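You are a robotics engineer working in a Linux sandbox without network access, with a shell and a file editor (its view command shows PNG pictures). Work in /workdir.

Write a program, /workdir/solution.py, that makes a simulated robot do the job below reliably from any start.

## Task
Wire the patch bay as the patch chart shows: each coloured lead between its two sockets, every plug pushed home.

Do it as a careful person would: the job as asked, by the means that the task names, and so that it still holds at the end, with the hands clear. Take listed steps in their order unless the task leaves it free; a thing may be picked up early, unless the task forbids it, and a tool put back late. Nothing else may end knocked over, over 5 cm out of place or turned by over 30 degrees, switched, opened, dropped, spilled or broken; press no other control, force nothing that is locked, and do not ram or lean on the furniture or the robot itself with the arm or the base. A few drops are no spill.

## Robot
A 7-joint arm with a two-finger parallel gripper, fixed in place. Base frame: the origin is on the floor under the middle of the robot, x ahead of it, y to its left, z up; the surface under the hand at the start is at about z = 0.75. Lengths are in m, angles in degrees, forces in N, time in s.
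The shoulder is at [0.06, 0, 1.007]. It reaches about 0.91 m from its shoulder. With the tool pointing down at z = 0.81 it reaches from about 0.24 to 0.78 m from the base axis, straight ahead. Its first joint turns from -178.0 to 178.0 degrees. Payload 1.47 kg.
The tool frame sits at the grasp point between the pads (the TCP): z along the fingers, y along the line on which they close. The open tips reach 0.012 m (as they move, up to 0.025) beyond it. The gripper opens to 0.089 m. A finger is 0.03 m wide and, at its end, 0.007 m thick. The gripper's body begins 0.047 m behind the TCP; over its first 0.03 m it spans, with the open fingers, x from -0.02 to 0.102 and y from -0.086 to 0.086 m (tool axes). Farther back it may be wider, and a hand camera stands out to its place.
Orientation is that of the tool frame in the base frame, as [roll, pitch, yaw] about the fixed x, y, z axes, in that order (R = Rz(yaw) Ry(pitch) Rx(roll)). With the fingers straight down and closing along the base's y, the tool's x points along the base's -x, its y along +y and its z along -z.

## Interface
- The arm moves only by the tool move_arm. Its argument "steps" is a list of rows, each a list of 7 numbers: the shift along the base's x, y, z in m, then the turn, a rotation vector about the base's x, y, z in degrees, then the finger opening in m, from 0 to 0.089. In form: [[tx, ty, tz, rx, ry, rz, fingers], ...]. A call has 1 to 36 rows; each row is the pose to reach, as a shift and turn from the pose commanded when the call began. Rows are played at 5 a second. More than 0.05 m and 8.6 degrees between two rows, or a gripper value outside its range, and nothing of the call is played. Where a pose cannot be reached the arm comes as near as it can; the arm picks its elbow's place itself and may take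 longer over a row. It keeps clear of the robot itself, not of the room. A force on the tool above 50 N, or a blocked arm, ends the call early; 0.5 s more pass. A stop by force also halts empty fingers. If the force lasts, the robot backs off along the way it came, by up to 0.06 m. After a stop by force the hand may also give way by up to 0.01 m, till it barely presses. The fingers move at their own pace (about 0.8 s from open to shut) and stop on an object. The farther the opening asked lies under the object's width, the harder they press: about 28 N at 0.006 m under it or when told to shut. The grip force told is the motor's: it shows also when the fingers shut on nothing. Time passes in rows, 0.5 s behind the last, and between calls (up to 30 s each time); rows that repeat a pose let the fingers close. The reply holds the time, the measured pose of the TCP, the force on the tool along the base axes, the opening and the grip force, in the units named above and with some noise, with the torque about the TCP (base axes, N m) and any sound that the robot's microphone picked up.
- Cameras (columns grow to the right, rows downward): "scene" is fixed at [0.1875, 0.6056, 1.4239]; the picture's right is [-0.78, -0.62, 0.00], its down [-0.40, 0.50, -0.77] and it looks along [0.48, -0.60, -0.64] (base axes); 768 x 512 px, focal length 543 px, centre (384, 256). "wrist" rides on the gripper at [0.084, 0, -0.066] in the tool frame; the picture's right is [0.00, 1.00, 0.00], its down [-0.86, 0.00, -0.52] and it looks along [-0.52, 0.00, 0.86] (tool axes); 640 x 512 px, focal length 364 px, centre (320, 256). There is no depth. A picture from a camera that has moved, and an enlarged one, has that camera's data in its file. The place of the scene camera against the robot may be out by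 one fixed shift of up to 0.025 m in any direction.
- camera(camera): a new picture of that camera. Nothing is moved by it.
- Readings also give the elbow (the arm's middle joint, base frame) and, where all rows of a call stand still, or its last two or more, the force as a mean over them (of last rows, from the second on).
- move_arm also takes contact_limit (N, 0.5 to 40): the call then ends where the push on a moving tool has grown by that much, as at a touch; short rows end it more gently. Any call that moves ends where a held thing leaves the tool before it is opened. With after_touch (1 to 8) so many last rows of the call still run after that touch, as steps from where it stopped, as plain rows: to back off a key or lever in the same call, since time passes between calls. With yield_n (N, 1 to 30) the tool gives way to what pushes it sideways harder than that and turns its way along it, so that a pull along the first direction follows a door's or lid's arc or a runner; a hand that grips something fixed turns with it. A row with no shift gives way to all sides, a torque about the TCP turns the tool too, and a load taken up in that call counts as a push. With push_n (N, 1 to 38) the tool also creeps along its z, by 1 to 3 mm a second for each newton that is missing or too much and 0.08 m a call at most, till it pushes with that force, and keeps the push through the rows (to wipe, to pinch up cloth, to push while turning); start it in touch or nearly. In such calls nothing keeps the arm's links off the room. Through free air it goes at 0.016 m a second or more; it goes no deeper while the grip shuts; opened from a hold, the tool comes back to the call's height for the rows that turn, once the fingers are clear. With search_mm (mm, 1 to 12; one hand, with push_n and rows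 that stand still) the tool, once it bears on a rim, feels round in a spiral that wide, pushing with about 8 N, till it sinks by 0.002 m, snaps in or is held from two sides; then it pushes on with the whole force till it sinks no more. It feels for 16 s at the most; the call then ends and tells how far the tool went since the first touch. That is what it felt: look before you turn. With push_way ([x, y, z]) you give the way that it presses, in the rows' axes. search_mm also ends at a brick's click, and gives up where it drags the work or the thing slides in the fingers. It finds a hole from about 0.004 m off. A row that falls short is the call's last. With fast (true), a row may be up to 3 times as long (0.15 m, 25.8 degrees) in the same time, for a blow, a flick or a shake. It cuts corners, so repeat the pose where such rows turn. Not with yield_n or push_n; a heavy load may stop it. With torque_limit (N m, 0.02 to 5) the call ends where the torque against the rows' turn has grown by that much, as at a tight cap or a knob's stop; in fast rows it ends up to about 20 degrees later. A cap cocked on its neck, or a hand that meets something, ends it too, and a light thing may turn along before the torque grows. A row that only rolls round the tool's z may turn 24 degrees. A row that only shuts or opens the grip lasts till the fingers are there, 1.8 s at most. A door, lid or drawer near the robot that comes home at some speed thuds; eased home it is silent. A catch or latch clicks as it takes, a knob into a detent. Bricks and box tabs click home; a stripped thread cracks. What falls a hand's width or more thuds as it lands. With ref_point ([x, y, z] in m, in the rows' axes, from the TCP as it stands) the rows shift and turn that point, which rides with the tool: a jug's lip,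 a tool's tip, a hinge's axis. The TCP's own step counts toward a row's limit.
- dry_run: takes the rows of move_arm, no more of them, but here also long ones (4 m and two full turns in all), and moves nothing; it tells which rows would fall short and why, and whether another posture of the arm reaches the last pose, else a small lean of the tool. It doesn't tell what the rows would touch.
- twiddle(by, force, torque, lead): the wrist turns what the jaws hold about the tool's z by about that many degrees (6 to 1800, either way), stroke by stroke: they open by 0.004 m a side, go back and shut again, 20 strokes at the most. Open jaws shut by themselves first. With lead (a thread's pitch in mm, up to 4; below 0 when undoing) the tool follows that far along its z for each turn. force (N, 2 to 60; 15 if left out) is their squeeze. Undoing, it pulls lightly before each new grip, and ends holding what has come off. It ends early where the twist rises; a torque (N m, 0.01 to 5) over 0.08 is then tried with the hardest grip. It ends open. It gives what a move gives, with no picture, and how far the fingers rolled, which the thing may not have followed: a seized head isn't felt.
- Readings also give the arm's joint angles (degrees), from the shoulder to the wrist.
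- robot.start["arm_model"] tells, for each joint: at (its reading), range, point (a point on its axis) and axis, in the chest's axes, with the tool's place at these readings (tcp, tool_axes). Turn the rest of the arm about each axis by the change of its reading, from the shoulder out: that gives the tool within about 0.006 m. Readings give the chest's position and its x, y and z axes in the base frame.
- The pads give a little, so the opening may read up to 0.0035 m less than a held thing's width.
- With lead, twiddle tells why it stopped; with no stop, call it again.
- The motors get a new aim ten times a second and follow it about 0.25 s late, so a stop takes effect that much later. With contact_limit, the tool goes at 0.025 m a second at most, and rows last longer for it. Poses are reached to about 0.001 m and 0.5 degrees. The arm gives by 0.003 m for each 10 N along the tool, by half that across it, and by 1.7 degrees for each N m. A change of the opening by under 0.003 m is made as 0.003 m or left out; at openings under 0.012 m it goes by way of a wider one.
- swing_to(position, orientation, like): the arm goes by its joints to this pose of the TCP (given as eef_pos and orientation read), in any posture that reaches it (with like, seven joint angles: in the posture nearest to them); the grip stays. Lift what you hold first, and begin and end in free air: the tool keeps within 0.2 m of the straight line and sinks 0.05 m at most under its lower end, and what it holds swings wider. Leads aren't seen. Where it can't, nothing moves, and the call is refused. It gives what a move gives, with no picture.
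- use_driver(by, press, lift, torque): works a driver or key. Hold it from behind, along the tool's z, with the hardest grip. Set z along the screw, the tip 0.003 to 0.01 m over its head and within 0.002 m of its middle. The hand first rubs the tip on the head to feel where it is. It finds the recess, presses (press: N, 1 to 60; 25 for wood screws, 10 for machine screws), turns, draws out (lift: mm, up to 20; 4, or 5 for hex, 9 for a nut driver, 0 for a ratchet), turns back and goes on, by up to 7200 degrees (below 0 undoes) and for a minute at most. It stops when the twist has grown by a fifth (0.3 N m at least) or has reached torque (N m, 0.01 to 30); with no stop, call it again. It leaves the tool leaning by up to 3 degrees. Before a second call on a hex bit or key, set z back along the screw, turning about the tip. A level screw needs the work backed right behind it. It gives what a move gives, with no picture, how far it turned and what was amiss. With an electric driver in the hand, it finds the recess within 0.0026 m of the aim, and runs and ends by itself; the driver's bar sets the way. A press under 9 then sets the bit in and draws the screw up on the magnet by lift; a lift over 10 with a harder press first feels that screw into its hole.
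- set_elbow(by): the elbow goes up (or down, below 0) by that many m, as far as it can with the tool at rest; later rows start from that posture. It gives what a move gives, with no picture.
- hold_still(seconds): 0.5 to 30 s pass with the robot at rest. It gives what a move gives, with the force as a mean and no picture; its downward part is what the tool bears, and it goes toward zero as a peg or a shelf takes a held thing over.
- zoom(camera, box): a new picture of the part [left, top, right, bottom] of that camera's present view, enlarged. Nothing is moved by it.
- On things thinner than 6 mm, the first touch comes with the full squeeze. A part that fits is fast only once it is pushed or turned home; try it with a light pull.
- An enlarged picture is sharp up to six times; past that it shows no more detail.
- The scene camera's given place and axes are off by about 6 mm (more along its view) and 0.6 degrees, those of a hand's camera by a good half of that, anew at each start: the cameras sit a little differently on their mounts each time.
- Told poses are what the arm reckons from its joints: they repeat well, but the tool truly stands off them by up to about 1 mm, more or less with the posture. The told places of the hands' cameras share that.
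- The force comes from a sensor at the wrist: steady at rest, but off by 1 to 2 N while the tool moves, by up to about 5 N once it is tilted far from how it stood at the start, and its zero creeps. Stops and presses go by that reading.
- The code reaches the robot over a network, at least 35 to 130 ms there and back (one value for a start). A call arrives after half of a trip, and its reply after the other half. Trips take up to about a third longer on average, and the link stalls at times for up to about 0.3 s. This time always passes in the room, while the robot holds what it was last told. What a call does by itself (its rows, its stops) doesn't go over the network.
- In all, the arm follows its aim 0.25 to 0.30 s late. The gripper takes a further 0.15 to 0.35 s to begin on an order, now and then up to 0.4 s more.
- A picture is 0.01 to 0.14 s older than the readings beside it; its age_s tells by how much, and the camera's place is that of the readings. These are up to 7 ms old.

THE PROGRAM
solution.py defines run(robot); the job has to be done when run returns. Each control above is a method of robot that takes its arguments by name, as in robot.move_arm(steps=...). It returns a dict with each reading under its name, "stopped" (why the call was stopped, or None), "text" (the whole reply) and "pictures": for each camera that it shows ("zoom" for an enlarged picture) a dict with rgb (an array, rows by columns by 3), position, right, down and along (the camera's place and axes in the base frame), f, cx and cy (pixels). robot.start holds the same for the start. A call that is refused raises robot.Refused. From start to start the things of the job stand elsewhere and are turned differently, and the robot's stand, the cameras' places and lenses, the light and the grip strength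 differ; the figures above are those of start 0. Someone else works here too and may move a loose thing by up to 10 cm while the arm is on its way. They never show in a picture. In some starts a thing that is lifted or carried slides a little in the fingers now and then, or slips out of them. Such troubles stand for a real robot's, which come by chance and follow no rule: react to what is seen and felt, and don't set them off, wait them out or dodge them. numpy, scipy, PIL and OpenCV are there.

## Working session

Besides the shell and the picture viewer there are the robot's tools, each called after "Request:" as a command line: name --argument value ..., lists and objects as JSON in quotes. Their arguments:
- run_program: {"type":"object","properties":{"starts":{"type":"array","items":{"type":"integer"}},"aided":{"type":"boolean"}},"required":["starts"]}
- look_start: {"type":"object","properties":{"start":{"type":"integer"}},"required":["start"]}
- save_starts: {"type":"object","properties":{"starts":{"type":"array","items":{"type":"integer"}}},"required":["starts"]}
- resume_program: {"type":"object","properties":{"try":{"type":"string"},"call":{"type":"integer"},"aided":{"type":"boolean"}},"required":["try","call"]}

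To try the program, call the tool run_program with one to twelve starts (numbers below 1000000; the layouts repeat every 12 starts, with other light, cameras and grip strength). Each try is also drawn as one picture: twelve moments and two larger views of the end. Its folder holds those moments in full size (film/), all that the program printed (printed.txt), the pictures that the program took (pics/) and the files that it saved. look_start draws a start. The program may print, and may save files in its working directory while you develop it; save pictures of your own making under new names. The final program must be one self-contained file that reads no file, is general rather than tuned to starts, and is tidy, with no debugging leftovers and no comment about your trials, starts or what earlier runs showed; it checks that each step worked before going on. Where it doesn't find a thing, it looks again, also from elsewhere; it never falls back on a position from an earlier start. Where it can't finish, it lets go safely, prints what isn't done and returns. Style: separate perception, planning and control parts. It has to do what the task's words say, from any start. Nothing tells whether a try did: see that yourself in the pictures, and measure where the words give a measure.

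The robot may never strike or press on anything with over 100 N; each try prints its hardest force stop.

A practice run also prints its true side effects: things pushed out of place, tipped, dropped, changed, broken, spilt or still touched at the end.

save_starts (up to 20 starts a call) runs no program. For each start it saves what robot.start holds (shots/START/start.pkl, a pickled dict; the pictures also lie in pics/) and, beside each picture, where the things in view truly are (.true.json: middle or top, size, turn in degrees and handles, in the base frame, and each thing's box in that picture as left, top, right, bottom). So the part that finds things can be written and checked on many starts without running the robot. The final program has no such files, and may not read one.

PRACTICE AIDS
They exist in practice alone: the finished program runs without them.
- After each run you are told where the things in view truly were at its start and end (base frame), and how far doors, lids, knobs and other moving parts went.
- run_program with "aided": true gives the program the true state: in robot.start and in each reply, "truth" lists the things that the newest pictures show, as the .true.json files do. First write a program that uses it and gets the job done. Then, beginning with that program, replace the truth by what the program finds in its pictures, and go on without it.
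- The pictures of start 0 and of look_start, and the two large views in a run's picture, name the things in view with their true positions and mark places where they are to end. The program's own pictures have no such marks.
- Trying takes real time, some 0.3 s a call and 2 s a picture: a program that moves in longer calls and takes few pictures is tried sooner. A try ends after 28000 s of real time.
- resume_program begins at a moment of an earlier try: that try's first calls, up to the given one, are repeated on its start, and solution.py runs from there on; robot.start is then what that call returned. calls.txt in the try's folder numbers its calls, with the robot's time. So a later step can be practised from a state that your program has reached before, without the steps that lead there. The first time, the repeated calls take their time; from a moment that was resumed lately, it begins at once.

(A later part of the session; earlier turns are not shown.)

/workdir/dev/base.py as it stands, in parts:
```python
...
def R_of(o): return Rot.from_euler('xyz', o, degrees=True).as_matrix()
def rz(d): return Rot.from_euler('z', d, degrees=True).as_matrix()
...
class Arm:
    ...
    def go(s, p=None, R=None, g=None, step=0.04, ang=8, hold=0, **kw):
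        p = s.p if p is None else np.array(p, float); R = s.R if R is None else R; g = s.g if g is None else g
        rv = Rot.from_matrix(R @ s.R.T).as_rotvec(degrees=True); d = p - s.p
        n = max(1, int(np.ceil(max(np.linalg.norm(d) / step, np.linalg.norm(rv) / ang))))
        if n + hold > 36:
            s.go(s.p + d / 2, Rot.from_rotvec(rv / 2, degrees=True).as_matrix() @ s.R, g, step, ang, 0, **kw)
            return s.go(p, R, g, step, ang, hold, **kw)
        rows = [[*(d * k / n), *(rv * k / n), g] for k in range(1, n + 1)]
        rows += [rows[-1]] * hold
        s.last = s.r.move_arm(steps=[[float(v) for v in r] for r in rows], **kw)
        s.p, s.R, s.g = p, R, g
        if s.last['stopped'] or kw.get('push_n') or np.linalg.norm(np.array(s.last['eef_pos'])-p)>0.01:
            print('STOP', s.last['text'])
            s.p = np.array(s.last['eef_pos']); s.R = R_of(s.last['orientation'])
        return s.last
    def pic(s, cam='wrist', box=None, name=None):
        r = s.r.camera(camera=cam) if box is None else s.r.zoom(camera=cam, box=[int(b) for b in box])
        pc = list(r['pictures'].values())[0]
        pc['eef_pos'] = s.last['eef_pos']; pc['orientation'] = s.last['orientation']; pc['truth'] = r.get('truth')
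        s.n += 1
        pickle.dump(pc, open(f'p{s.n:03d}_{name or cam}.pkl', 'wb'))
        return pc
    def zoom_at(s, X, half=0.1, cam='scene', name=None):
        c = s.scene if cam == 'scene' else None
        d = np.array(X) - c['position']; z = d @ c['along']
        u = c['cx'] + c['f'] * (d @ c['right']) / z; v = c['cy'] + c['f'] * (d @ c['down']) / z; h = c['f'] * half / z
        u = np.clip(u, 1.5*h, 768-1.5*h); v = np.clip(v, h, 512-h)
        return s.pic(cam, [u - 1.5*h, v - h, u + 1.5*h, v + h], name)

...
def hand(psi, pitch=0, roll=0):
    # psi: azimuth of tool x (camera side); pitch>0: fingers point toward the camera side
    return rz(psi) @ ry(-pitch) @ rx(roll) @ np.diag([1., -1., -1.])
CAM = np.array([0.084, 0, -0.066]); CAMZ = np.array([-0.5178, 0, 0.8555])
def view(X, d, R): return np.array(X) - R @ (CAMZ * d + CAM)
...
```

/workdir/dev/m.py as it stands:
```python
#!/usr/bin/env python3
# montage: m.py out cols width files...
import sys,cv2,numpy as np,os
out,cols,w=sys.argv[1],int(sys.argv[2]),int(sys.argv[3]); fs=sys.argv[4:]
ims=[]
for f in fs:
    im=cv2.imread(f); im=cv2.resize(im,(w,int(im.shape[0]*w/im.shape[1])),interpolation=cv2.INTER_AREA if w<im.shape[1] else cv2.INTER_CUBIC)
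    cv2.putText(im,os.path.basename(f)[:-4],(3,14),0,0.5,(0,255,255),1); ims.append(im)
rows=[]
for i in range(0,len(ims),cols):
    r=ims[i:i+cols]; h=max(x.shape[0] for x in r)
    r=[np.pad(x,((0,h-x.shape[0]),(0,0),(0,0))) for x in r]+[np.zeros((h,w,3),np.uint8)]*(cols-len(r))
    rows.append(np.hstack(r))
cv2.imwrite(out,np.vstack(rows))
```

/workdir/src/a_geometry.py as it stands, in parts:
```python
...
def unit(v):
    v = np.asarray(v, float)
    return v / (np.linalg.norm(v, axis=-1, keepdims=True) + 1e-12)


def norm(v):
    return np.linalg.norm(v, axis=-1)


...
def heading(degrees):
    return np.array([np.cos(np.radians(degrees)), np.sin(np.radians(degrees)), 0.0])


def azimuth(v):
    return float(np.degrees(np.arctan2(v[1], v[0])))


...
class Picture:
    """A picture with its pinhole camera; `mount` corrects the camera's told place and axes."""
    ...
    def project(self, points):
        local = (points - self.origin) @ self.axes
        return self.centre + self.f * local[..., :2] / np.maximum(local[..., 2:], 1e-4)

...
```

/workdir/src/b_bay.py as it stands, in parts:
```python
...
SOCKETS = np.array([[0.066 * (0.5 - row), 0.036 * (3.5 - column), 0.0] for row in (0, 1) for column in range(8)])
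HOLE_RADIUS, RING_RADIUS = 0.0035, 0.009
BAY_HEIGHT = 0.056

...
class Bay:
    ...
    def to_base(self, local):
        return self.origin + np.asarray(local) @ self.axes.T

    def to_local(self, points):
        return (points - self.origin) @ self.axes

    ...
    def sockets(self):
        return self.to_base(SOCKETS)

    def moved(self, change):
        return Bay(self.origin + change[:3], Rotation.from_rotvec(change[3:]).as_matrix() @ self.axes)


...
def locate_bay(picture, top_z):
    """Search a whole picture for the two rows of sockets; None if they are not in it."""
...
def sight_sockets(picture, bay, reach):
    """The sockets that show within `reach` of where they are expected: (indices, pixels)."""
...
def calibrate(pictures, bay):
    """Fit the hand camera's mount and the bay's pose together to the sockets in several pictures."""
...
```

View /workdir/tmp/a.png

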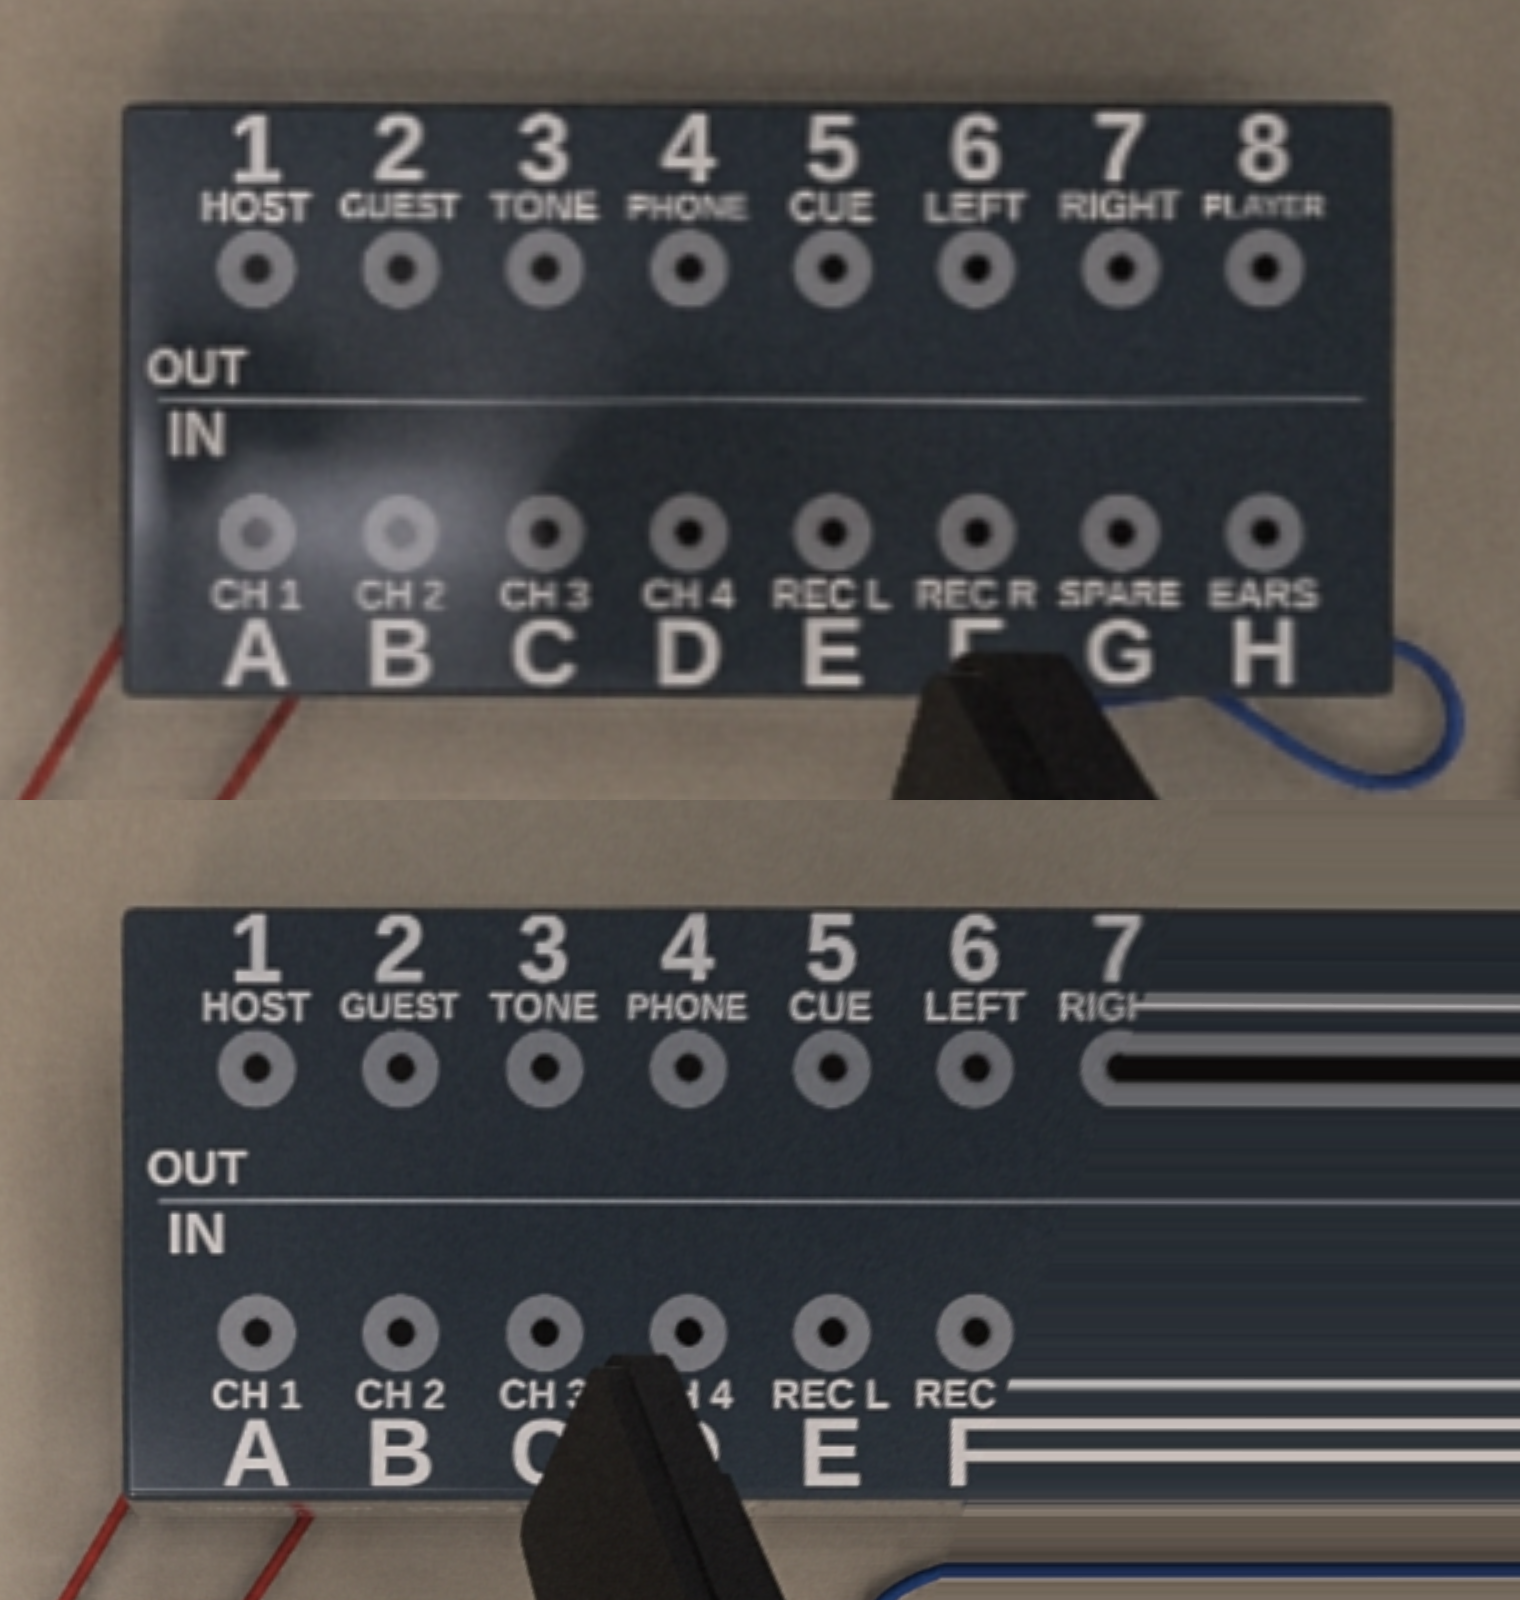

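```bash
cd /workdir; sed -i 's/HOLE_RADIUS, RING_RADIUS = 0.0035, 0.009/HOLE_RADIUS, RING_RADIUS = 0.0036, 0.0098/; s/BAY_HEIGHT = 0.056/BAY_HEIGHT = 0.055/' src/b_bay.py
cat >> dev/base.py <<'EOF'

def unpack(R, near):
    psi, a, b = Rot.from_matrix(R @ np.diag([1., -1., -1.])).as_euler('ZYX', degrees=True)
    return near + (psi - near + 180) % 360 - 180, -a, b
def goh(a, p, psi, pitch=0, roll=0, g=None, step=0.04, ang=8, hold=1, **kw):
    q = a.last['joint angles']; near = np.degrees(np.arctan2(a.p[1], a.p[0])) - q[6] - q[4] * np.cos(np.radians(q[5]))
    e0 = np.array(unpack(a.R, getattr(a,'psi',near))); e1 = np.array([psi, pitch, roll], float); p = np.array(p, float); g = a.g if g is None else g
    n = max(1, int(np.ceil(max(np.linalg.norm(p - a.p) / step, np.linalg.norm(e1 - e0) / ang * 1.03))))
    poses = [(a.p + (p - a.p) * k / n, hand(*(e0 + (e1 - e0) * k / n))) for k in range(1, n + 1)]
    poses += poses[-1:] * hold
    while poses:
        ch, poses = poses[:36], poses[36:]
        rows = [[float(v) for v in [*(pp - a.p), *Rot.from_matrix(RR @ a.R.T).as_rotvec(degrees=True), g]] for pp, RR in ch]
        a.last = a.r.move_arm(steps=rows, **kw); a.p, a.R = ch[-1]; a.g = g
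        if a.last['stopped'] or np.linalg.norm(np.array(a.last['eef_pos']) - a.p) > 0.01 or 'out of reach' in a.last['text']:
            print('STOP', a.last['text']); a.p = np.array(a.last['eef_pos']); a.R = R_of(a.last['orientation']); break
    a.psi=psi
    return a.last
def calib(a):
    b = locate_bay(Picture(a.scene), 0.805); B = b.origin; ps = []
    up = a.last['joint angles'][6] < 0
    for d, e in [(0.25, (130, 0)), (0.28, (60, 35)), (0.28, (-60, 10)), (0.28, (0, 45))] if up else [(0.25, (-130, 0)), (0.28, (-60, 35)), (0.28, (60, 10)), (0.28, (0, 45))]:
        goh(a, view(B, d, hand(*e)), *e, hold=2); ps.append(Picture(a.pic(name='cal')))
    m, b, e, n = calibrate(ps, locate_bay(ps[-1], 0.805))
    print('CAL', m.round(4).tolist(), b.origin.round(4).tolist(), Rot.from_matrix(b.axes).as_rotvec(degrees=True).round(2).tolist(), e.std(), n)
    a.mount = m
    return b
EOF
cat > dev/e4.py <<'EOF'
def run(robot):
    a = Arm(robot); a.scene = robot.start['pictures']['scene']
    b=calib(a)
    tr = robot.start['truth']
    pl=[t for t in tr if t['name'] in('red plug','blue plug')]
    t=min(pl,key=lambda t:t['centre'][0]+0.5*abs(t['centre'][1]))
    for u in tr:
        if u['name']==t['name'][:-4]+'patch lead': print(b.to_local(np.array(u['corners'])).round(3))
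    side=1 if 'red' in t['name'] else -1
    X=b.to_base([-0.06,side*0.14,-0.052])
    psi=side*160 if side>0 else -150
    R=hand(psi,-52); C=X+heading(psi)*0.25; C[2]=0.785
    p=C-R@CAM
    goh(a,p+[0,0,0.12],psi,-52); goh(a,p,psi,-52,step=0.02)
    pc=Picture(a.pic(),a.mount); u,v=pc.project(X)
    a.pic(box=[u-70,v-56,u+70,v+56])
EOF
cat > dev/b.sh <<'EOF'
#!/bin/bash
cd /workdir; cat src/a_geometry.py src/b_bay.py dev/base.py dev/$1.py > solution.py
EOF
chmod +x dev/b.sh; dev/b.sh e4
```

```text
(no output)
```

Request:
run_program --starts '[3,11]' --aided true

```text
start 3: the program ran to its end; ended at 27 s after 12 calls; force stops 0; side effects: none; picture: runs/005_start3/film.png
truly, at the start (base frame, m): green patch lead middle [0.539, 0.253, 0.756]; green plug middle [0.452, 0.337, 0.757], turned -123.0 degrees; green plug middle [0.424, 0.297, 0.757], turned -122.0 degrees; white patch lead middle [0.514, 0.224, 0.755]; white plug middle [0.398, 0.183, 0.757], turned -58.0 degrees; white plug middle [0.422, 0.144, 0.757], turned -61.0 degrees; red patch lead middle [0.707, 0.158, 0.753]; red plug middle [0.589, 0.189, 0.757], turned -94.0 degrees; red plug middle [0.586, 0.144, 0.757], turned -94.0 degrees; blue patch lead middle [0.535, -0.198, 0.753]; blue plug middle [0.426, -0.143, 0.757], turned -106.0 degrees; blue plug middle [0.414, -0.188, 0.757], turned -106.0 degrees; yellow patch lead middle [0.743, -0.328, 0.753]; yellow plug middle [0.622, -0.337, 0.757], turned -75.0 degrees; yellow plug middle [0.634, -0.382, 0.757], turned -75.0 degrees; purple patch lead middle [0.633, -0.527, 0.753]
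truly, at the end (base frame, m): green patch lead middle [0.539, 0.253, 0.756]; white patch lead middle [0.514, 0.224, 0.755]; red patch lead middle [0.707, 0.158, 0.753]; red plug middle [0.589, 0.189, 0.757], turned -94.0 degrees; red plug middle [0.586, 0.144, 0.757], turned -94.0 degrees; blue patch lead middle [0.535, -0.198, 0.753]; blue plug middle [0.426, -0.143, 0.757], turned -106.0 degrees; blue plug middle [0.414, -0.188, 0.757], turned -106.0 degrees; yellow patch lead middle [0.743, -0.328, 0.753]; yellow plug middle [0.622, -0.337, 0.757], turned -75.0 degrees; yellow plug middle [0.634, -0.382, 0.757], turned -75.0 degrees; purple patch lead middle [0.633, -0.527, 0.753]; purple plug middle [0.533, -0.458, 0.757], turned -114.0 degrees; purple plug middle [0.514, -0.5, 0.757], turned -114.0 degrees; patch bay middle [0.605, -0.058, 0.778], turned -95.0 degrees
CAL [0.0014, 0.0001, -0.0004, -0.0019, 0.0021, 0.0021] [0.6054, -0.0593, 0.8059] [-0.3, -0.1, -4.96] 0.1246305191708409 [16, 13, 12, 16]
[[-0.136 -0.106 -0.049]
 [-0.145 -0.151 -0.049]
 [ 0.005 -0.173 -0.055]
 [ 0.012 -0.14  -0.055]]

start 11: the program ran to its end; ended at 27 s after 12 calls; force stops 0; side effects: none; picture: runs/005_start11/film.png
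truly, at the start (base frame, m): green patch lead middle [0.571, 0.238, 0.753]; green plug middle [0.475, 0.314, 0.757], turned -117.0 degrees; green plug middle [0.454, 0.273, 0.757], turned -117.0 degrees; white patch lead middle [0.734, 0.271, 0.753]; white plug middle [0.629, 0.333, 0.757], turned -110.0 degrees; white plug middle [0.614, 0.29, 0.757], turned -110.0 degrees; red patch lead middle [0.599, 0.084, 0.753]; red plug middle [0.488, 0.136, 0.757], turned -104.0 degrees; red plug middle [0.477, 0.091, 0.757], turned -104.0 degrees; blue patch lead middle [0.822, -0.175, 0.753]; blue plug middle [0.708, -0.217, 0.757], turned -59.0 degrees; blue plug middle [0.732, -0.257, 0.757], turned -59.0 degrees; yellow patch lead middle [0.671, -0.219, 0.753]; yellow plug middle [0.549, -0.224, 0.757], turned -77.0 degrees; yellow plug middle [0.559, -0.269, 0.757], turned -77.0 degrees; purple patch lead middle [0.604, -0.346, 0.753]
truly, at the end (base frame, m): green patch lead middle [0.571, 0.238, 0.753]; green plug middle [0.454, 0.273, 0.757], turned -117.0 degrees; white patch lead middle [0.734, 0.271, 0.753]; white plug middle [0.629, 0.333, 0.757], turned -110.0 degrees; white plug middle [0.614, 0.29, 0.757], turned -110.0 degrees; red patch lead middle [0.599, 0.084, 0.753]; red plug middle [0.488, 0.136, 0.757], turned -104.0 degrees; red plug middle [0.477, 0.091, 0.757], turned -104.0 degrees; blue patch lead middle [0.822, -0.175, 0.753]; blue plug middle [0.708, -0.217, 0.757], turned -59.0 degrees; blue plug middle [0.732, -0.257, 0.757], turned -59.0 degrees; yellow patch lead middle [0.671, -0.219, 0.753]; yellow plug middle [0.549, -0.224, 0.757], turned -77.0 degrees; yellow plug middle [0.559, -0.269, 0.757], turned -77.0 degrees; purple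 patch lead middle [0.604, -0.346, 0.753]; purple plug middle [0.482, -0.343, 0.757], turned -80.0 degrees
CAL [-0.0037, 0.0007, 0.0022, -0.0069, 0.002, -0.0048] [0.6533, 0.0083, 0.8061] [0.29, 0.05, -1.77] 0.17524792020470265 [16, 14, 16, 16]
[[-0.134  0.114 -0.05 ]
 [-0.144  0.069 -0.05 ]
 [ 0.005  0.043 -0.054]
 [ 0.012  0.075 -0.054]]
```

```bash
cd /workdir; dev/m.py tmp/a.png 2 700 $(ls runs/005_start3/pics/*.png | tail -2) $(ls runs/005_start11/pics/*.png | tail -2)
```

```text
(no output)
```

View /workdir/tmp/a.png

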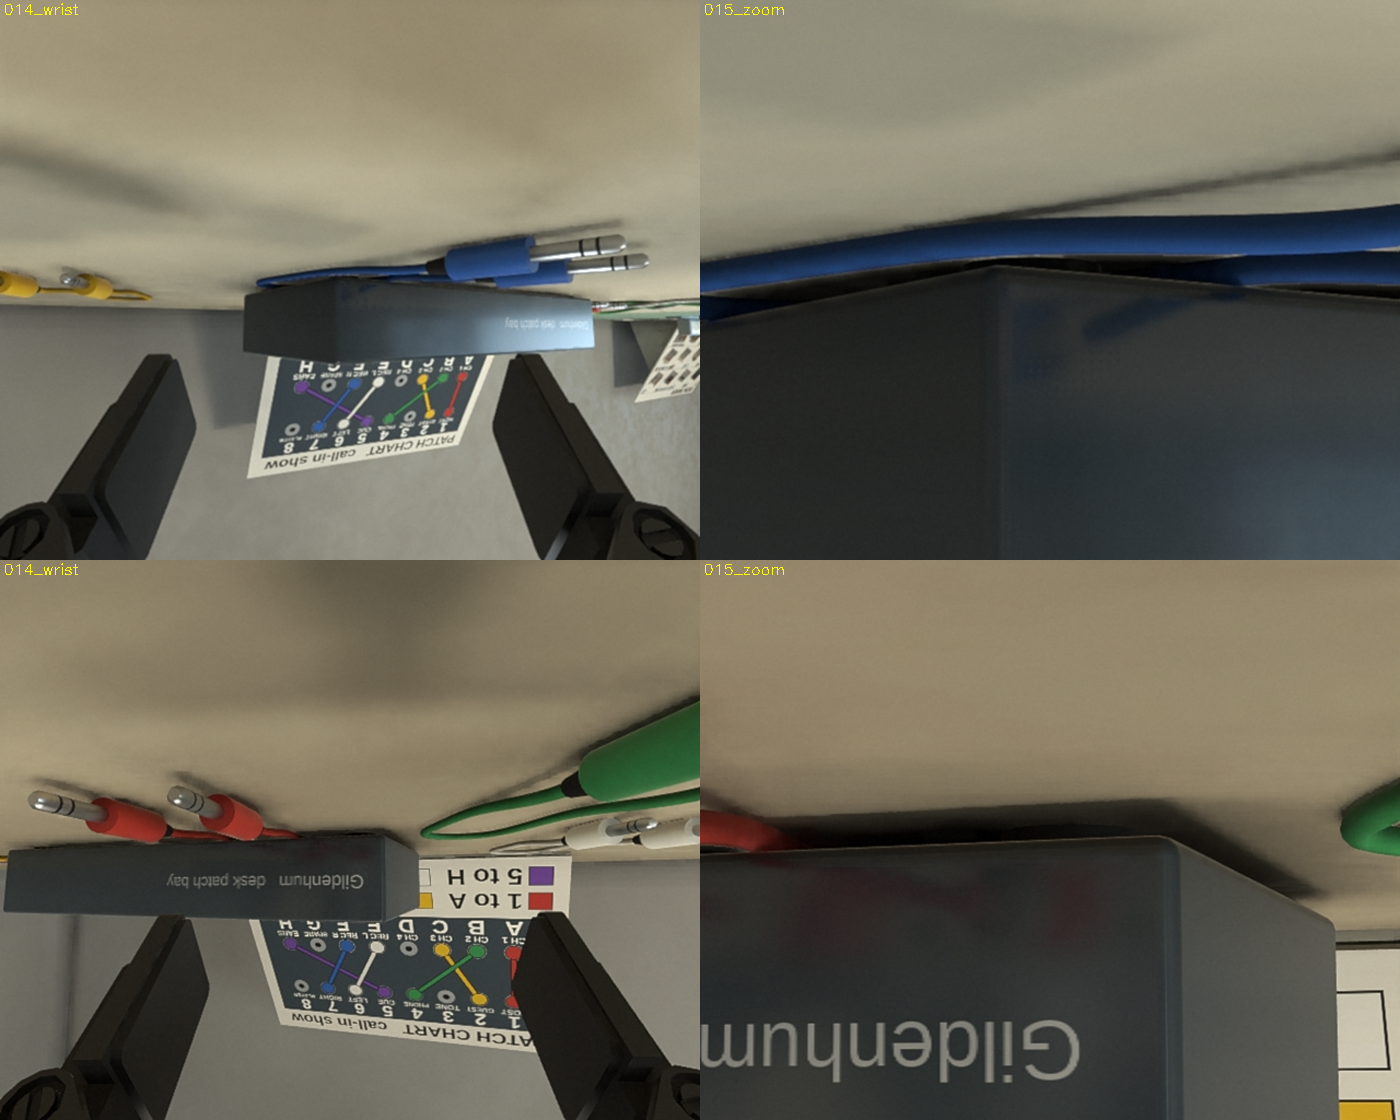

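```bash
cd /workdir; cat >> dev/base.py <<'EOF'
def baynow(a, b, tag=''):
    e=(0,40); goh(a, view(b.origin, 0.33, hand(*e)), *e, hold=2); p=Picture(a.pic(), a.mount)
    b=locate_bay(p,0.805); i,px=sight_sockets(p,b,0.006)
    b=b.moved(least_squares(lambda x:(p.project(b.moved(x).sockets[i])-px).ravel(),np.zeros(6)).x)
    print('BAY',tag,b.origin.round(4).tolist(), Rot.from_matrix(b.axes).as_rotvec(degrees=True).round(2).tolist()); return b
def fb(r): return (r['eef_pos'],r['contact_force'],r['moment'],r['grip_width'],r['stopped'] and 'STOPPED',[l for l in r['text'].split('\n') if 'sound' in l or 'heard' in l])
EOF
cat > dev/e5.py <<'EOF'
def run(robot):
    a = Arm(robot); a.scene = robot.start['pictures']['scene']
    b=calib(a)
    tr = robot.start['truth']
    pl=[t for t in tr if t['name'] in('red plug','blue plug')]
    t=min(pl,key=lambda t:t['centre'][0]+0.5*abs(t['centre'][1]))
    side=1 if 'red' in t['name'] else -1
    if b.origin[0]>0.64:
        psi=t['yaw']+90; d=rz(psi)[:,0]; c=np.array(t['centre'])+0.009*d; c[2]=0.776
        goh(a,c+[0,0,0.06],psi,g=0.03); a.go(c,step=0.01); a.go(g=0,hold=2); a.go(c+[0,0,0.002])
        for k in range(10):
            print(fb(a.go(a.p-0.018*d,step=0.006)))
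        a.go(g=0.03,hold=2); a.go(a.p+[0.05,0,0.15]); baynow(a,b); return
    out=side*b.axes[:,1]
    if side>0:
        e=(azimuth(b.axes[:,0]),0,-20*side); R=hand(*e); g=0.089
        tip=np.array([0,0.0445*np.sign(R[:,1]@out),0.012])
    else:
        e=(azimuth(b.axes[:,0]),0,-25*side); R=hand(*e); g=0.0
        tip=np.array([0,-0.007*np.sign(R[:,1]@out),0.025])
    print(R[:,2]@out)
    X=b.to_base([0,side*0.1585,-0.012]); p=X-R@tip
    goh(a,p+out*0.01+[0,0,0.06],*e,g=g); a.go(p+out*0.004,step=0.01)
    for k in range(14):
        print(k,fb(a.go(p-out*0.002*k+UP*0.0017*max(k-1,0),step=0.002)))
    a.zoom_at(X,0.1)
    for k in range(5):
        print(k,fb(a.go(a.p-out*0.007+UP*0.001,step=0.003)))
    a.zoom_at(X,0.1)
    print(fb(a.go(a.p-out*0.003-UP*0.024,step=0.003)))
    print(fb(a.go(a.p+out*0.02,step=0.003)));a.go(a.p+UP*0.1); baynow(a,b)
EOF
dev/b.sh e5
```

```text
(no output)
```

Request:
run_program --starts '[3,9,11]' --aided true

```text
start 3: the program ran to its end; ended at 53 s after 36 calls; force stops 0; side effects: none; picture: runs/006_start3/film.png
truly, at the start (base frame, m): green patch lead middle [0.539, 0.253, 0.756]; green plug middle [0.452, 0.337, 0.757], turned -123.0 degrees; green plug middle [0.424, 0.297, 0.757], turned -122.0 degrees; white patch lead middle [0.514, 0.224, 0.755]; white plug middle [0.398, 0.183, 0.757], turned -58.0 degrees; white plug middle [0.422, 0.144, 0.757], turned -61.0 degrees; red patch lead middle [0.707, 0.158, 0.753]; red plug middle [0.589, 0.189, 0.757], turned -94.0 degrees; red plug middle [0.586, 0.144, 0.757], turned -94.0 degrees; blue patch lead middle [0.535, -0.198, 0.753]; blue plug middle [0.426, -0.143, 0.757], turned -106.0 degrees; blue plug middle [0.414, -0.188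, 0.757], turned -106.0 degrees; yellow patch lead middle [0.743, -0.328, 0.753]; yellow plug middle [0.622, -0.337, 0.757], turned -75.0 degrees; yellow plug middle [0.634, -0.382, 0.757], turned -75.0 degrees; purple patch lead middle [0.633, -0.527, 0.753]
truly, at the end (base frame, m): green patch lead middle [0.539, 0.253, 0.756]; green plug middle [0.424, 0.297, 0.757], turned -122.0 degrees; white patch lead middle [0.514, 0.224, 0.755]; white plug middle [0.398, 0.183, 0.757], turned -58.0 degrees; white plug middle [0.422, 0.144, 0.757], turned -61.0 degrees; red patch lead middle [0.707, 0.158, 0.753]; red plug middle [0.589, 0.189, 0.757], turned -94.0 degrees; red plug middle [0.586, 0.144, 0.757], turned -94.0 degrees; blue patch lead middle [0.535, -0.196, 0.753]; blue plug middle [0.425, -0.144, 0.757], turned -103.0 degrees; blue plug middle [0.414, -0.188, 0.757], turned -106.0 degrees; yellow patch lead middle [0.743, -0.328, 0.753]; yellow plug middle [0.622, -0.337, 0.757], turned -75.0 degrees; yellow plug middle [0.634, -0.382, 0.757], turned -75.0 degrees; purple patch lead middle [0.633, -0.527, 0.753]; purple plug middle [0.533, -0.458, 0.757], turned -114.0 degrees
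 0.0003, 1.0]]
8 ([0.5954, -0.2024, 0.8314], [1.4, 3.8, -0.7], [-0.32, 0.14, 0.08], 0.0, None, [])
9 ([0.5897, -0.2225, 0.8254], [0.5, 1.1, -0.2], [-0.14, 0.06, 0.05], 0.0, None, [])
10 ([0.5913, -0.2203, 0.828], [0.6, 1.0, -0.3], [-0.13, 0.06, 0.04], 0.0, None, [])
11 ([0.591, -0.2187, 0.8289], [0.6, 1.0, -0.2], [-0.14, 0.07, 0.05], 0.0, None, [])
12 ([0.5911, -0.216, 0.8311], [0.6, 0.9, -0.3], [-0.12, 0.07, 0.05], 0.0, None, [])
13 ([0.5912, -0.2139, 0.833], [0.5, 1.0, -0.4], [-0.13, 0.05, 0.04], 0.0, None, [])
0 ([0.5917, -0.2076, 0.834], [0.6, 0.9, -0.3], [-0.11, 0.06, 0.04], 0.0, None, [])
1 ([0.5931, -0.2002, 0.8347], [0.7, 1.0, -0.3], [-0.12, 0.08, 0.05], 0.0, None, [])
2 ([0.5933, -0.1938, 0.8361], [0.6, 0.9, -0.2], [-0.12, 0.07, 0.06], 0.0, None, [])
3 ([0.5938, -0.1861, 0.8367], [0.6, 0.9, -0.4], [-0.11, 0.07, 0.05], 0.0, None, [])
4 ([0.5945, -0.1795, 0.8374], [0.6, 0.9, -0.2], [-0.11, 0.06, 0.04], 0.0, None, [])
STOP time_s: 47.4
eef_pos: [0.5955, -0.1789, 0.8296]
orientation: [-155.0, 0.0, -4.9]
contact_force: [-10.5, 0.3, 28.8]
moment: [0.03, 0.49, 0.11]
grip_width: 0.0
grasp_force: 21.0
joint angles: [109.8, -50.9, -122.8, 94.1, -19.2, 62.7, -7.5]
elbow: [0.1851, -0.2161, 1.17]
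joints allow a turn about the tool's z of: [210.0, -190.0]
chest position: [-0.0008, -0.0, 1.007]
chest axes: [[1.0, 0.0, 0.0008], [0.0, 1.0, -0.0001], [-0.0008, 0.0001, 1.0]]
([0.5955, -0.1789, 0.8296], [-10.5, 0.3, 28.8], [0.03, 0.49, 0.11], 0.0, None, [])
STOP time_s: 49.4
eef_pos: [0.5972, -0.1831, 0.8294]
orientation: [-153.6, -0.1, -4.2]
contact_force: [-3.7, 16.3, 26.9]
moment: [0.42, 0.38, -0.01]
grip_width: 0.0
grasp_force: 20.3
joint angles: [109.7, -52.5, -122.6, 92.1, -18.9, 64.3, -8.9]
elbow: [0.1858, -0.2198, 1.163]
joints allow a turn about the tool's z of: [210.0, -190.0]
chest position: [-0.0006, 0.0004, 1.007]
chest axes: [[1.0, 0.0, 0.0007], [0.0, 1.0, -0.0005], [-0.0007, 0.0005, 1.0]]
([0.5972, -0.1831, 0.8294], [-3.7, 16.3, 26.9], [0.42, 0.38, -0.01], 0.0, None, [])
STOP time_s: 50.6
eef_pos: [0.5924, -0.196, 0.9139]
orientation: [-155.1, 0.0, -5.0]
contact_force: [0.7, 0.9, -0.4]
moment: [-0.1, 0.09, 0.05]
grip_width: 0.0
grasp_force: 20.6
joint angles: [107.4, -45.4, -118.7, 87.9, -15.0, 73.3, -8.1]
elbow: [0.172, -0.2021, 1.1952]
joints allow a turn about the tool's z of: [200.0, -190.0]
chest position: [-0.0001, -0.0002, 1.0069]
chest axes: [[1.0, 0.0, 0.0], [0.0, 1.0, 0.0], [0.0, 0.0, 1.0]]
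BAY  [0.6061, -0.0484, 0.8058] [-0.27, -0.1, -5.19]

start 9: the program ran to its end; ended at 53 s after 36 calls; force stops 0; side effects: none; picture: runs/006_start9/film.png
truly, at the start (base frame, m): green patch lead middle [0.7, 0.326, 0.753]; green plug middle [0.58, 0.303, 0.757], turned -68.0 degrees; green plug middle [0.598, 0.26, 0.757], turned -68.0 degrees; white patch lead middle [0.648, 0.157, 0.753]; white plug middle [0.536, 0.207, 0.757], turned -103.0 degrees; white plug middle [0.526, 0.162, 0.757], turned -103.0 degrees; red patch lead middle [0.541, -0.031, 0.753]; red plug middle [0.452, 0.052, 0.757], turned -122.0 degrees; red plug middle [0.427, 0.014, 0.757], turned -122.0 degrees; blue patch lead middle [0.523, -0.304, 0.754]; blue plug middle [0.452, -0.245, 0.757], turned -67.0 degrees; blue plug middle [0.47, -0.287, 0.757], turned -67.0 degrees; yellow patch lead middle [0.553, -0.436, 0.753]; yellow plug middle [0.441, -0.387, 0.757], turned -103.0 degrees; yellow plug middle [0.431, -0.432, 0.757], turned -103.0 degrees; purple patch lead middle [0.604, -0.516, 0.753]
truly, at the end (base frame, m): green patch lead middle [0.7, 0.326, 0.753]; green plug middle [0.58, 0.303, 0.757], turned -68.0 degrees; green plug middle [0.598, 0.26, 0.757], turned -68.0 degrees; white patch lead middle [0.648, 0.157, 0.753]; white plug middle [0.536, 0.207, 0.757], turned -103.0 degrees; white plug middle [0.526, 0.162, 0.757], turned -103.0 degrees; red patch lead middle [0.542, -0.032, 0.753]; red plug middle [0.453, 0.052, 0.757], turned -122.0 degrees; red plug middle [0.429, 0.013, 0.757], turned -123.0 degrees; blue patch lead middle [0.521, -0.306, 0.754]; blue plug middle [0.452, -0.245, 0.757], turned -69.0 degrees; blue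 plug middle [0.47, -0.287, 0.757], turned -67.0 degrees; yellow patch lead middle [0.553, -0.436, 0.753]; yellow plug middle [0.441, -0.387, 0.757], turned -103.0 degrees; yellow plug middle [0.431, -0.432, 0.757], turned -103.0 degrees; purple patch lead middle [0.604, -0.516, 0.753]
 -0.0432, 0.8221], [0.6, 9.5, -4.3], [0.07, -0.09, -0.18], 0.0893, None, [])
STOP time_s: 26.6
eef_pos: [0.6114, -0.0433, 0.8226]
orientation: [160.4, 0.0, 0.8]
contact_force: [1.1, 11.4, -5.6]
moment: [0.05, -0.12, -0.23]
grip_width: 0.0893
grasp_force: 0.2
joint angles: [-34.6, 34.8, 43.2, 104.8, -50.4, 61.3, 33.0]
elbow: [0.244, -0.0829, 1.2261]
joints allow a turn about the tool's z of: [150.0, -210.0]
chest position: [-0.0, 0.0003, 1.007]
chest axes: [[1.0, 0.0, -0.0001], [0.0, 1.0, -0.0003], [0.0001, 0.0003, 1.0]]
4 ([0.6114, -0.0433, 0.8226], [1.1, 11.4, -5.6], [0.05, -0.12, -0.23], 0.0893, None, [])
5 ([0.6115, -0.0544, 0.8273], [-1.7, 11.8, -5.1], [0.09, -0.08, -0.13], 0.0893, None, [])
6 ([0.6113, -0.0545, 0.8284], [-1.8, 14.0, -6.6], [0.1, -0.11, -0.17], 0.0893, None, [])
7 ([0.6112, -0.0547, 0.8299], [-0.1, 16.5, -8.0], [0.1, -0.12, -0.27], 0.0893, None, [])
STOP time_s: 32.4
eef_pos: [0.6127, -0.072, 0.8353]
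orientation: [159.9, 0.2, 0.6]
contact_force: [-0.1, -0.2, 0.0]
moment: [0.01, -0.04, 0.0]
grip_width: 0.0888
grasp_force: 0.1
joint angles: [-38.0, 34.0, 44.2, 104.3, -50.5, 62.2, 30.0]
elbow: [0.236, -0.091, 1.2289]
joints allow a turn about the tool's z of: [150.0, -210.0]
chest position: [-0.0001, 0.0001, 1.007]
chest axes: [[1.0, 0.0, 0.0], [0.0, 1.0, 0.0], [0.0, 0.0, 1.0]]
8 ([0.6127, -0.072, 0.8353], [-0.1, -0.2, 0.0], [0.01, -0.04, 0.0], 0.0888, None, [])
9 ([0.6125, -0.0613, 0.8347], [-0.3, -0.2, 0.0], [0.0, -0.08, 0.02], 0.0888, None, [])
10 ([0.6125, -0.0629, 0.8358], [-0.3, -0.2, 0.1], [0.01, -0.06, 0.01], 0.0888, None, [])
11 ([0.6122, -0.0653, 0.8379], [-0.2, -0.4, -0.1], [0.02, -0.05, 0.0], 0.0888, None, [])
12 ([0.6122, -0.067, 0.8394], [-0.1, -0.2, 0.1], [0.01, -0.04, 0.01], 0.0888, None, [])
13 ([0.6126, -0.0695, 0.8413], [-0.3, 0.1, -0.1], [-0.05, -0.07, 0.0], 0.0888, None, [])
0 ([0.6122, -0.0768, 0.8422], [-0.1, 0.0, 0.1], [-0.02, -0.04, 0.0], 0.0888, None, [])
1 ([0.6126, -0.0841, 0.8434], [-0.2, -0.1, 0.0], [-0.01, -0.04, 0.0], 0.0888, None, [])
2 ([0.6125, -0.0906, 0.8441], [-0.2, -0.1, 0.1], [0.0, -0.05, 0.01], 0.0888, None, [])
3 ([0.6124, -0.0977, 0.8454], [-0.1, -0.2, 0.1], [0.01, -0.04, 0.0], 0.0888, None, [])
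4 ([0.6128, -0.1043, 0.8467], [0.0, -0.2, -0.4], [-0.03, -0.02, 0.0], 0.0888, None, [])
([0.6149, -0.102, 0.8277], [-2.3, 4.7, 9.1], [0.46, 0.12, 0.02], 0.0895, None, [])
([0.6134, -0.0889, 0.8244], [-0.2, -2.1, 3.3], [0.06, 0.0, 0.03], 0.0881, None, [])
BAY  [0.6135, -0.1805, 0.8055] [0.11, -0.05, 1.02]

start 11: the program ran to its end; ended at 46 s after 26 calls; force stops 0; side effects: none; picture: runs/006_start11/film.png
truly, at the start (base frame, m): green patch lead middle [0.571, 0.238, 0.753]; green plug middle [0.475, 0.314, 0.757], turned -117.0 degrees; green plug middle [0.454, 0.273, 0.757], turned -117.0 degrees; white patch lead middle [0.734, 0.271, 0.753]; white plug middle [0.629, 0.333, 0.757], turned -110.0 degrees; white plug middle [0.614, 0.29, 0.757], turned -110.0 degrees; red patch lead middle [0.599, 0.084, 0.753]; red plug middle [0.488, 0.136, 0.757], turned -104.0 degrees; red plug middle [0.477, 0.091, 0.757], turned -104.0 degrees; blue patch lead middle [0.822, -0.175, 0.753]; blue plug middle [0.708, -0.217, 0.757], turned -59.0 degrees; blue plug middle [0.732, -0.257, 0.757], turned -59.0 degrees; yellow patch lead middle [0.671, -0.219, 0.753]; yellow plug middle [0.549, -0.224, 0.757], turned -77.0 degrees; yellow plug middle [0.559, -0.269, 0.757], turned -77.0 degrees; purple patch lead middle [0.604, -0.346, 0.753]
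truly, at the end (base frame, m): green patch lead middle [0.571, 0.238, 0.753]; green plug middle [0.475, 0.314, 0.757], turned -117.0 degrees; green plug middle [0.454, 0.273, 0.757], turned -117.0 degrees; white patch lead middle [0.734, 0.271, 0.753]; white plug middle [0.629, 0.333, 0.757], turned -110.0 degrees; white plug middle [0.614, 0.29, 0.757], turned -110.0 degrees; red patch lead middle [0.47, 0.107, 0.753]; red plug middle [0.405, 0.117, 0.761], turned -104.0 degrees; red plug middle [0.313, 0.135, 0.757], turned -104.0 degrees; blue patch lead middle [0.822, -0.175, 0.753]; blue plug middle [0.708, -0.217, 0.757], turned -59.0 degrees; blue plug middle [0.732, -0.257, 0.757], turned -59.0 degrees; yellow patch lead middle [0.671, -0.219, 0.753]; yellow plug middle [0.549, -0.224, 0.757], turned -77.0 degrees; yellow plug middle [0.559, -0.269, 0.757], turned -77.0 degrees; purple patch lead middle [0.604, -0.346, 0.753]
CAL [-0.0038, 0.0008, 0.0022, -0.0065, 0.0021, -0.0053] [0.6533, 0.0083, 0.8061] [0.29, 0.05, -1.75] 0.18509992536331552 [16, 14, 16, 16]
([0.4759, 0.0908, 0.7805], [13.4, -3.8, -1.8], [-0.07, -0.16, -0.03], 0.014, None, [])
([0.4573, 0.095, 0.7803], [12.9, -4.4, -1.7], [-0.08, -0.19, -0.04], 0.014, None, [])
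([0.4407, 0.0997, 0.7804], [13.4, -5.0, -1.8], [-0.07, -0.21, -0.05], 0.014, None, [])
([0.4231, 0.1041, 0.7799], [13.7, -5.1, -1.4], [-0.06, -0.2, -0.05], 0.014, None, [])
([0.4048, 0.1089, 0.7805], [13.7, -5.1, -1.6], [-0.05, -0.21, -0.04], 0.014, None, [])
([0.3879, 0.1131, 0.7807], [13.0, -4.5, -1.6], [-0.08, -0.2, -0.04], 0.014, None, [])
([0.37, 0.118, 0.7806], [9.7, -3.3, -0.7], [-0.09, -0.36, -0.03], 0.014, None, [])
([0.3521, 0.123, 0.7802], [13.1, -4.0, -1.3], [-0.05, -0.19, -0.02], 0.014, None, [])
([0.3344, 0.1279, 0.7801], [12.4, -3.5, -1.1], [-0.05, -0.21, -0.01], 0.014, None, [])
([0.317, 0.1326, 0.7797], [11.9, -3.2, -1.2], [-0.02, -0.22, 0.0], 0.014, None, [])
STOP time_s: 42.0
eef_pos: [0.321, 0.1319, 0.7805]
orientation: [-179.6, -1.3, -14.4]
contact_force: [0.1, 0.2, -0.1]
mean force: [0.41, -0.16, -0.16]
moment: [-0.03, 0.0, -0.01]
grip_width: 0.0296
grasp_force: 0.1
joint angles: [148.4, 21.8, -111.9, 163.5, 41.1, 30.3, 12.8]
elbow: [0.008, 0.0891, 1.2859]
joints allow a turn about the tool's z of: [170.0, -200.0]
chest position: [-0.0001, -0.0, 1.007]
chest axes: [[1.0, 0.0, 0.0], [0.0, 1.0, 0.0], [0.0, 0.0, 1.0]]
STOP time_s: 43.4
eef_pos: [0.3611, 0.1323, 0.9287]
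orientation: [-179.9, 0.0, -13.9]
contact_force: [-0.2, 0.1, -0.2]
moment: [-0.01, -0.03, -0.01]
grip_width: 0.0296
grasp_force: 0.0
joint angles: [150.7, 38.2, -132.2, 146.2, 30.4, 65.1, 11.6]
elbow: [-0.0551, 0.109, 1.259]
joints allow a turn about the tool's z of: [70.0, -200.0]
chest position: [-0.0001, -0.0, 1.007]
chest axes: [[1.0, 0.0, 0.0], [0.0, 1.0, 0.0], [0.0, 0.0, 1.0]]
BAY  [0.5584, 0.0162, 0.8062] [-0.01, 0.16, 20.69]
```

```bash
cd /workdir; grep -E "^[0-9]+ \(" runs/006_start3/printed.txt | head -10;  grep -E "^[0-9]+ \(" runs/006_start9/printed.txt | head -8; dev/m.py tmp/a.png 3 560 $(ls runs/006_start11/pics/*.png | tail -1) $(ls runs/006_start9/pics/*.png | tail -1) $(ls runs/006_start3/pics/*.png | tail -1)
```

```text
0 ([0.5901, -0.2365, 0.8145], [0.4, -2.0, -0.1], [-0.17, 0.08, 0.06], 0.0, None, [])
1 ([0.5901, -0.2364, 0.8146], [-0.2, -4.4, -0.1], [-0.18, 0.05, 0.05], 0.0, None, [])
2 ([0.5898, -0.2361, 0.8149], [1.8, -7.0, -3.0], [-0.25, 0.04, 0.01], 0.0, None, [])
3 ([0.5895, -0.236, 0.8153], [1.6, -9.0, -3.9], [-0.28, 0.05, 0.0], 0.0, None, [])
4 ([0.5892, -0.2358, 0.8162], [1.3, -11.0, -6.9], [-0.34, 0.07, 0.01], 0.0, None, [])
5 ([0.5905, -0.2225, 0.8211], [-0.2, -8.9, -5.9], [-0.39, 0.05, 0.11], 0.0, None, [])
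6 ([0.5904, -0.2225, 0.8221], [-0.2, -11.5, -7.5], [-0.45, 0.04, 0.15], 0.0, None, [])
7 ([0.5902, -0.2223, 0.8235], [-0.3, -13.9, -8.4], [-0.51, -0.01, 0.17], 0.0, None, [])
8 ([0.5954, -0.2024, 0.8314], [1.4, 3.8, -0.7], [-0.32, 0.14, 0.08], 0.0, None, [])
9 ([0.5897, -0.2225, 0.8254], [0.5, 1.1, -0.2], [-0.14, 0.06, 0.05], 0.0, None, [])
0 ([0.612, -0.0428, 0.8204], [0.6, 2.4, -0.9], [0.02, -0.07, -0.06], 0.0888, None, [])
1 ([0.612, -0.0429, 0.8204], [0.6, 4.4, -1.2], [0.08, -0.07, -0.09], 0.0888, None, [])
2 ([0.6121, -0.043, 0.8208], [-0.2, 7.1, -3.6], [0.02, -0.11, -0.1], 0.0888, None, [])
3 ([0.6115, -0.0432, 0.8221], [0.6, 9.5, -4.3], [0.07, -0.09, -0.18], 0.0893, None, [])
4 ([0.6114, -0.0433, 0.8226], [1.1, 11.4, -5.6], [0.05, -0.12, -0.23], 0.0893, None, [])
5 ([0.6115, -0.0544, 0.8273], [-1.7, 11.8, -5.1], [0.09, -0.08, -0.13], 0.0893, None, [])
6 ([0.6113, -0.0545, 0.8284], [-1.8, 14.0, -6.6], [0.1, -0.11, -0.17], 0.0893, None, [])
7 ([0.6112, -0.0547, 0.8299], [-0.1, 16.5, -8.0], [0.1, -0.12, -0.27], 0.0893, None, [])
```

View /workdir/tmp/a.png

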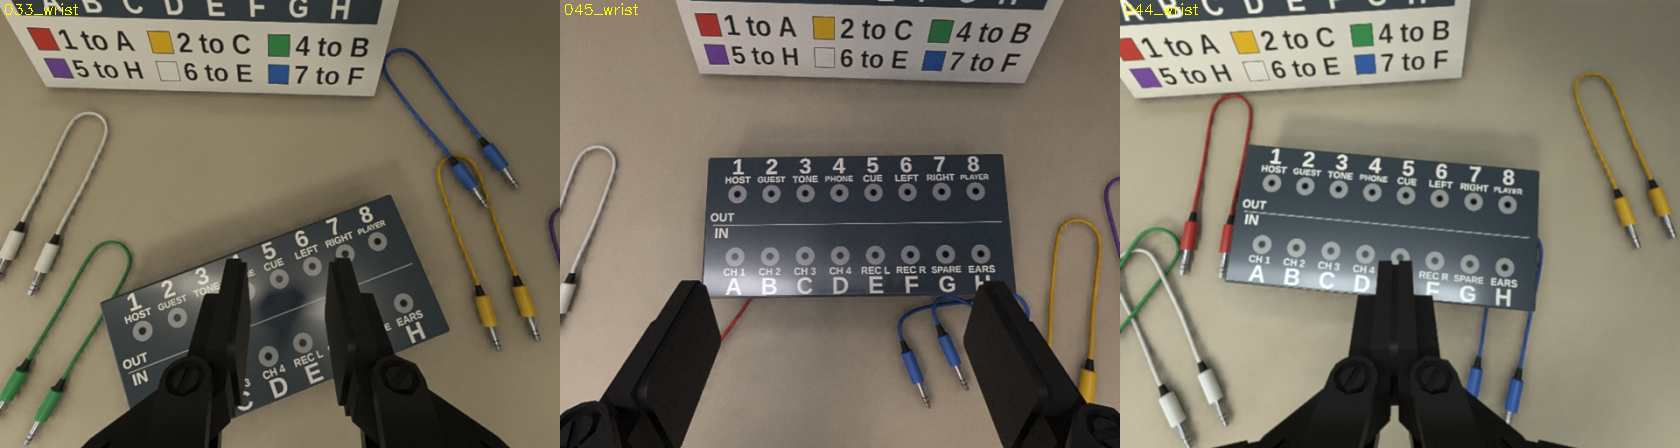

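```bash
cd /workdir; python3 - <<'EOF'
s=open('dev/base.py').read()
s=s.replace("or np.linalg.norm(np.array(s.last['eef_pos'])-p)>0.01:\n            print('STOP', s.last['text'])","or 'out of reach' in s.last['text']:\n            print('STOP', s.last['text'].replace(chr(10),'; '))")
s=s.replace("or np.linalg.norm(np.array(a.last['eef_pos']) - a.p) > 0.01 ","").replace("print('STOP', a.last['text']);","print('STOP', a.last['text'].replace(chr(10),'; '));")
open('dev/base.py','w').write(s)
EOF
cat > dev/e6.py <<'EOF'
def run(robot):
    a = Arm(robot); a.scene = robot.start['pictures']['scene']
    b=calib(a)
    tr = robot.start['truth']
    pl=[t for t in tr if t['name'] in('red plug','blue plug')]
    t=min(pl,key=lambda t:t['centre'][0]+0.5*abs(t['centre'][1]))
    psi=t['yaw']+90; d=rz(psi)[:,0]; c=np.array(t['centre'])+0.015*d
    L=(-0.074-b.to_local(c)[0])/(d@b.axes[:,0]); E=c+L*d; print('L',L)
    R=hand(psi,30); corner=np.array([-0.015,0,0.025]); p=c-0.006*UP-R@corner-0.003*d; held=R.T@(c-p)
    goh(a,p+[0,0,0.06],psi,30,g=0.03); a.go(p,step=0.01); print(fb(a.go(g=0,hold=2)))
    for al in (15,30,45,60,72):
        R=hand(psi,30-al); X=E+(L-0.002)*(-d*np.cos(np.radians(al))+UP*np.sin(np.radians(al)))
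        print(al,fb(a.go(X-R@held,R,step=0.01)))
    a.zoom_at(E+0.05*UP,0.13)
    u=unit(-d*0.2+UP)
    for k in range(16):
        r=a.go(a.p+0.02*u,step=0.005); print(k,fb(r))
        if k%4==3: a.zoom_at(E+0.05*UP,0.13)
        if r['stopped']: break
    goh(a,[0.36,a.p[1],0.83],psi,30); goh(a,[0.36,a.p[1],0.781],psi,30)
    a.go(g=0.03,hold=2); a.go(a.p+[0.05,0,0.15]); baynow(a,b)
EOF
dev/b.sh e6
```

```text
(no output)
```

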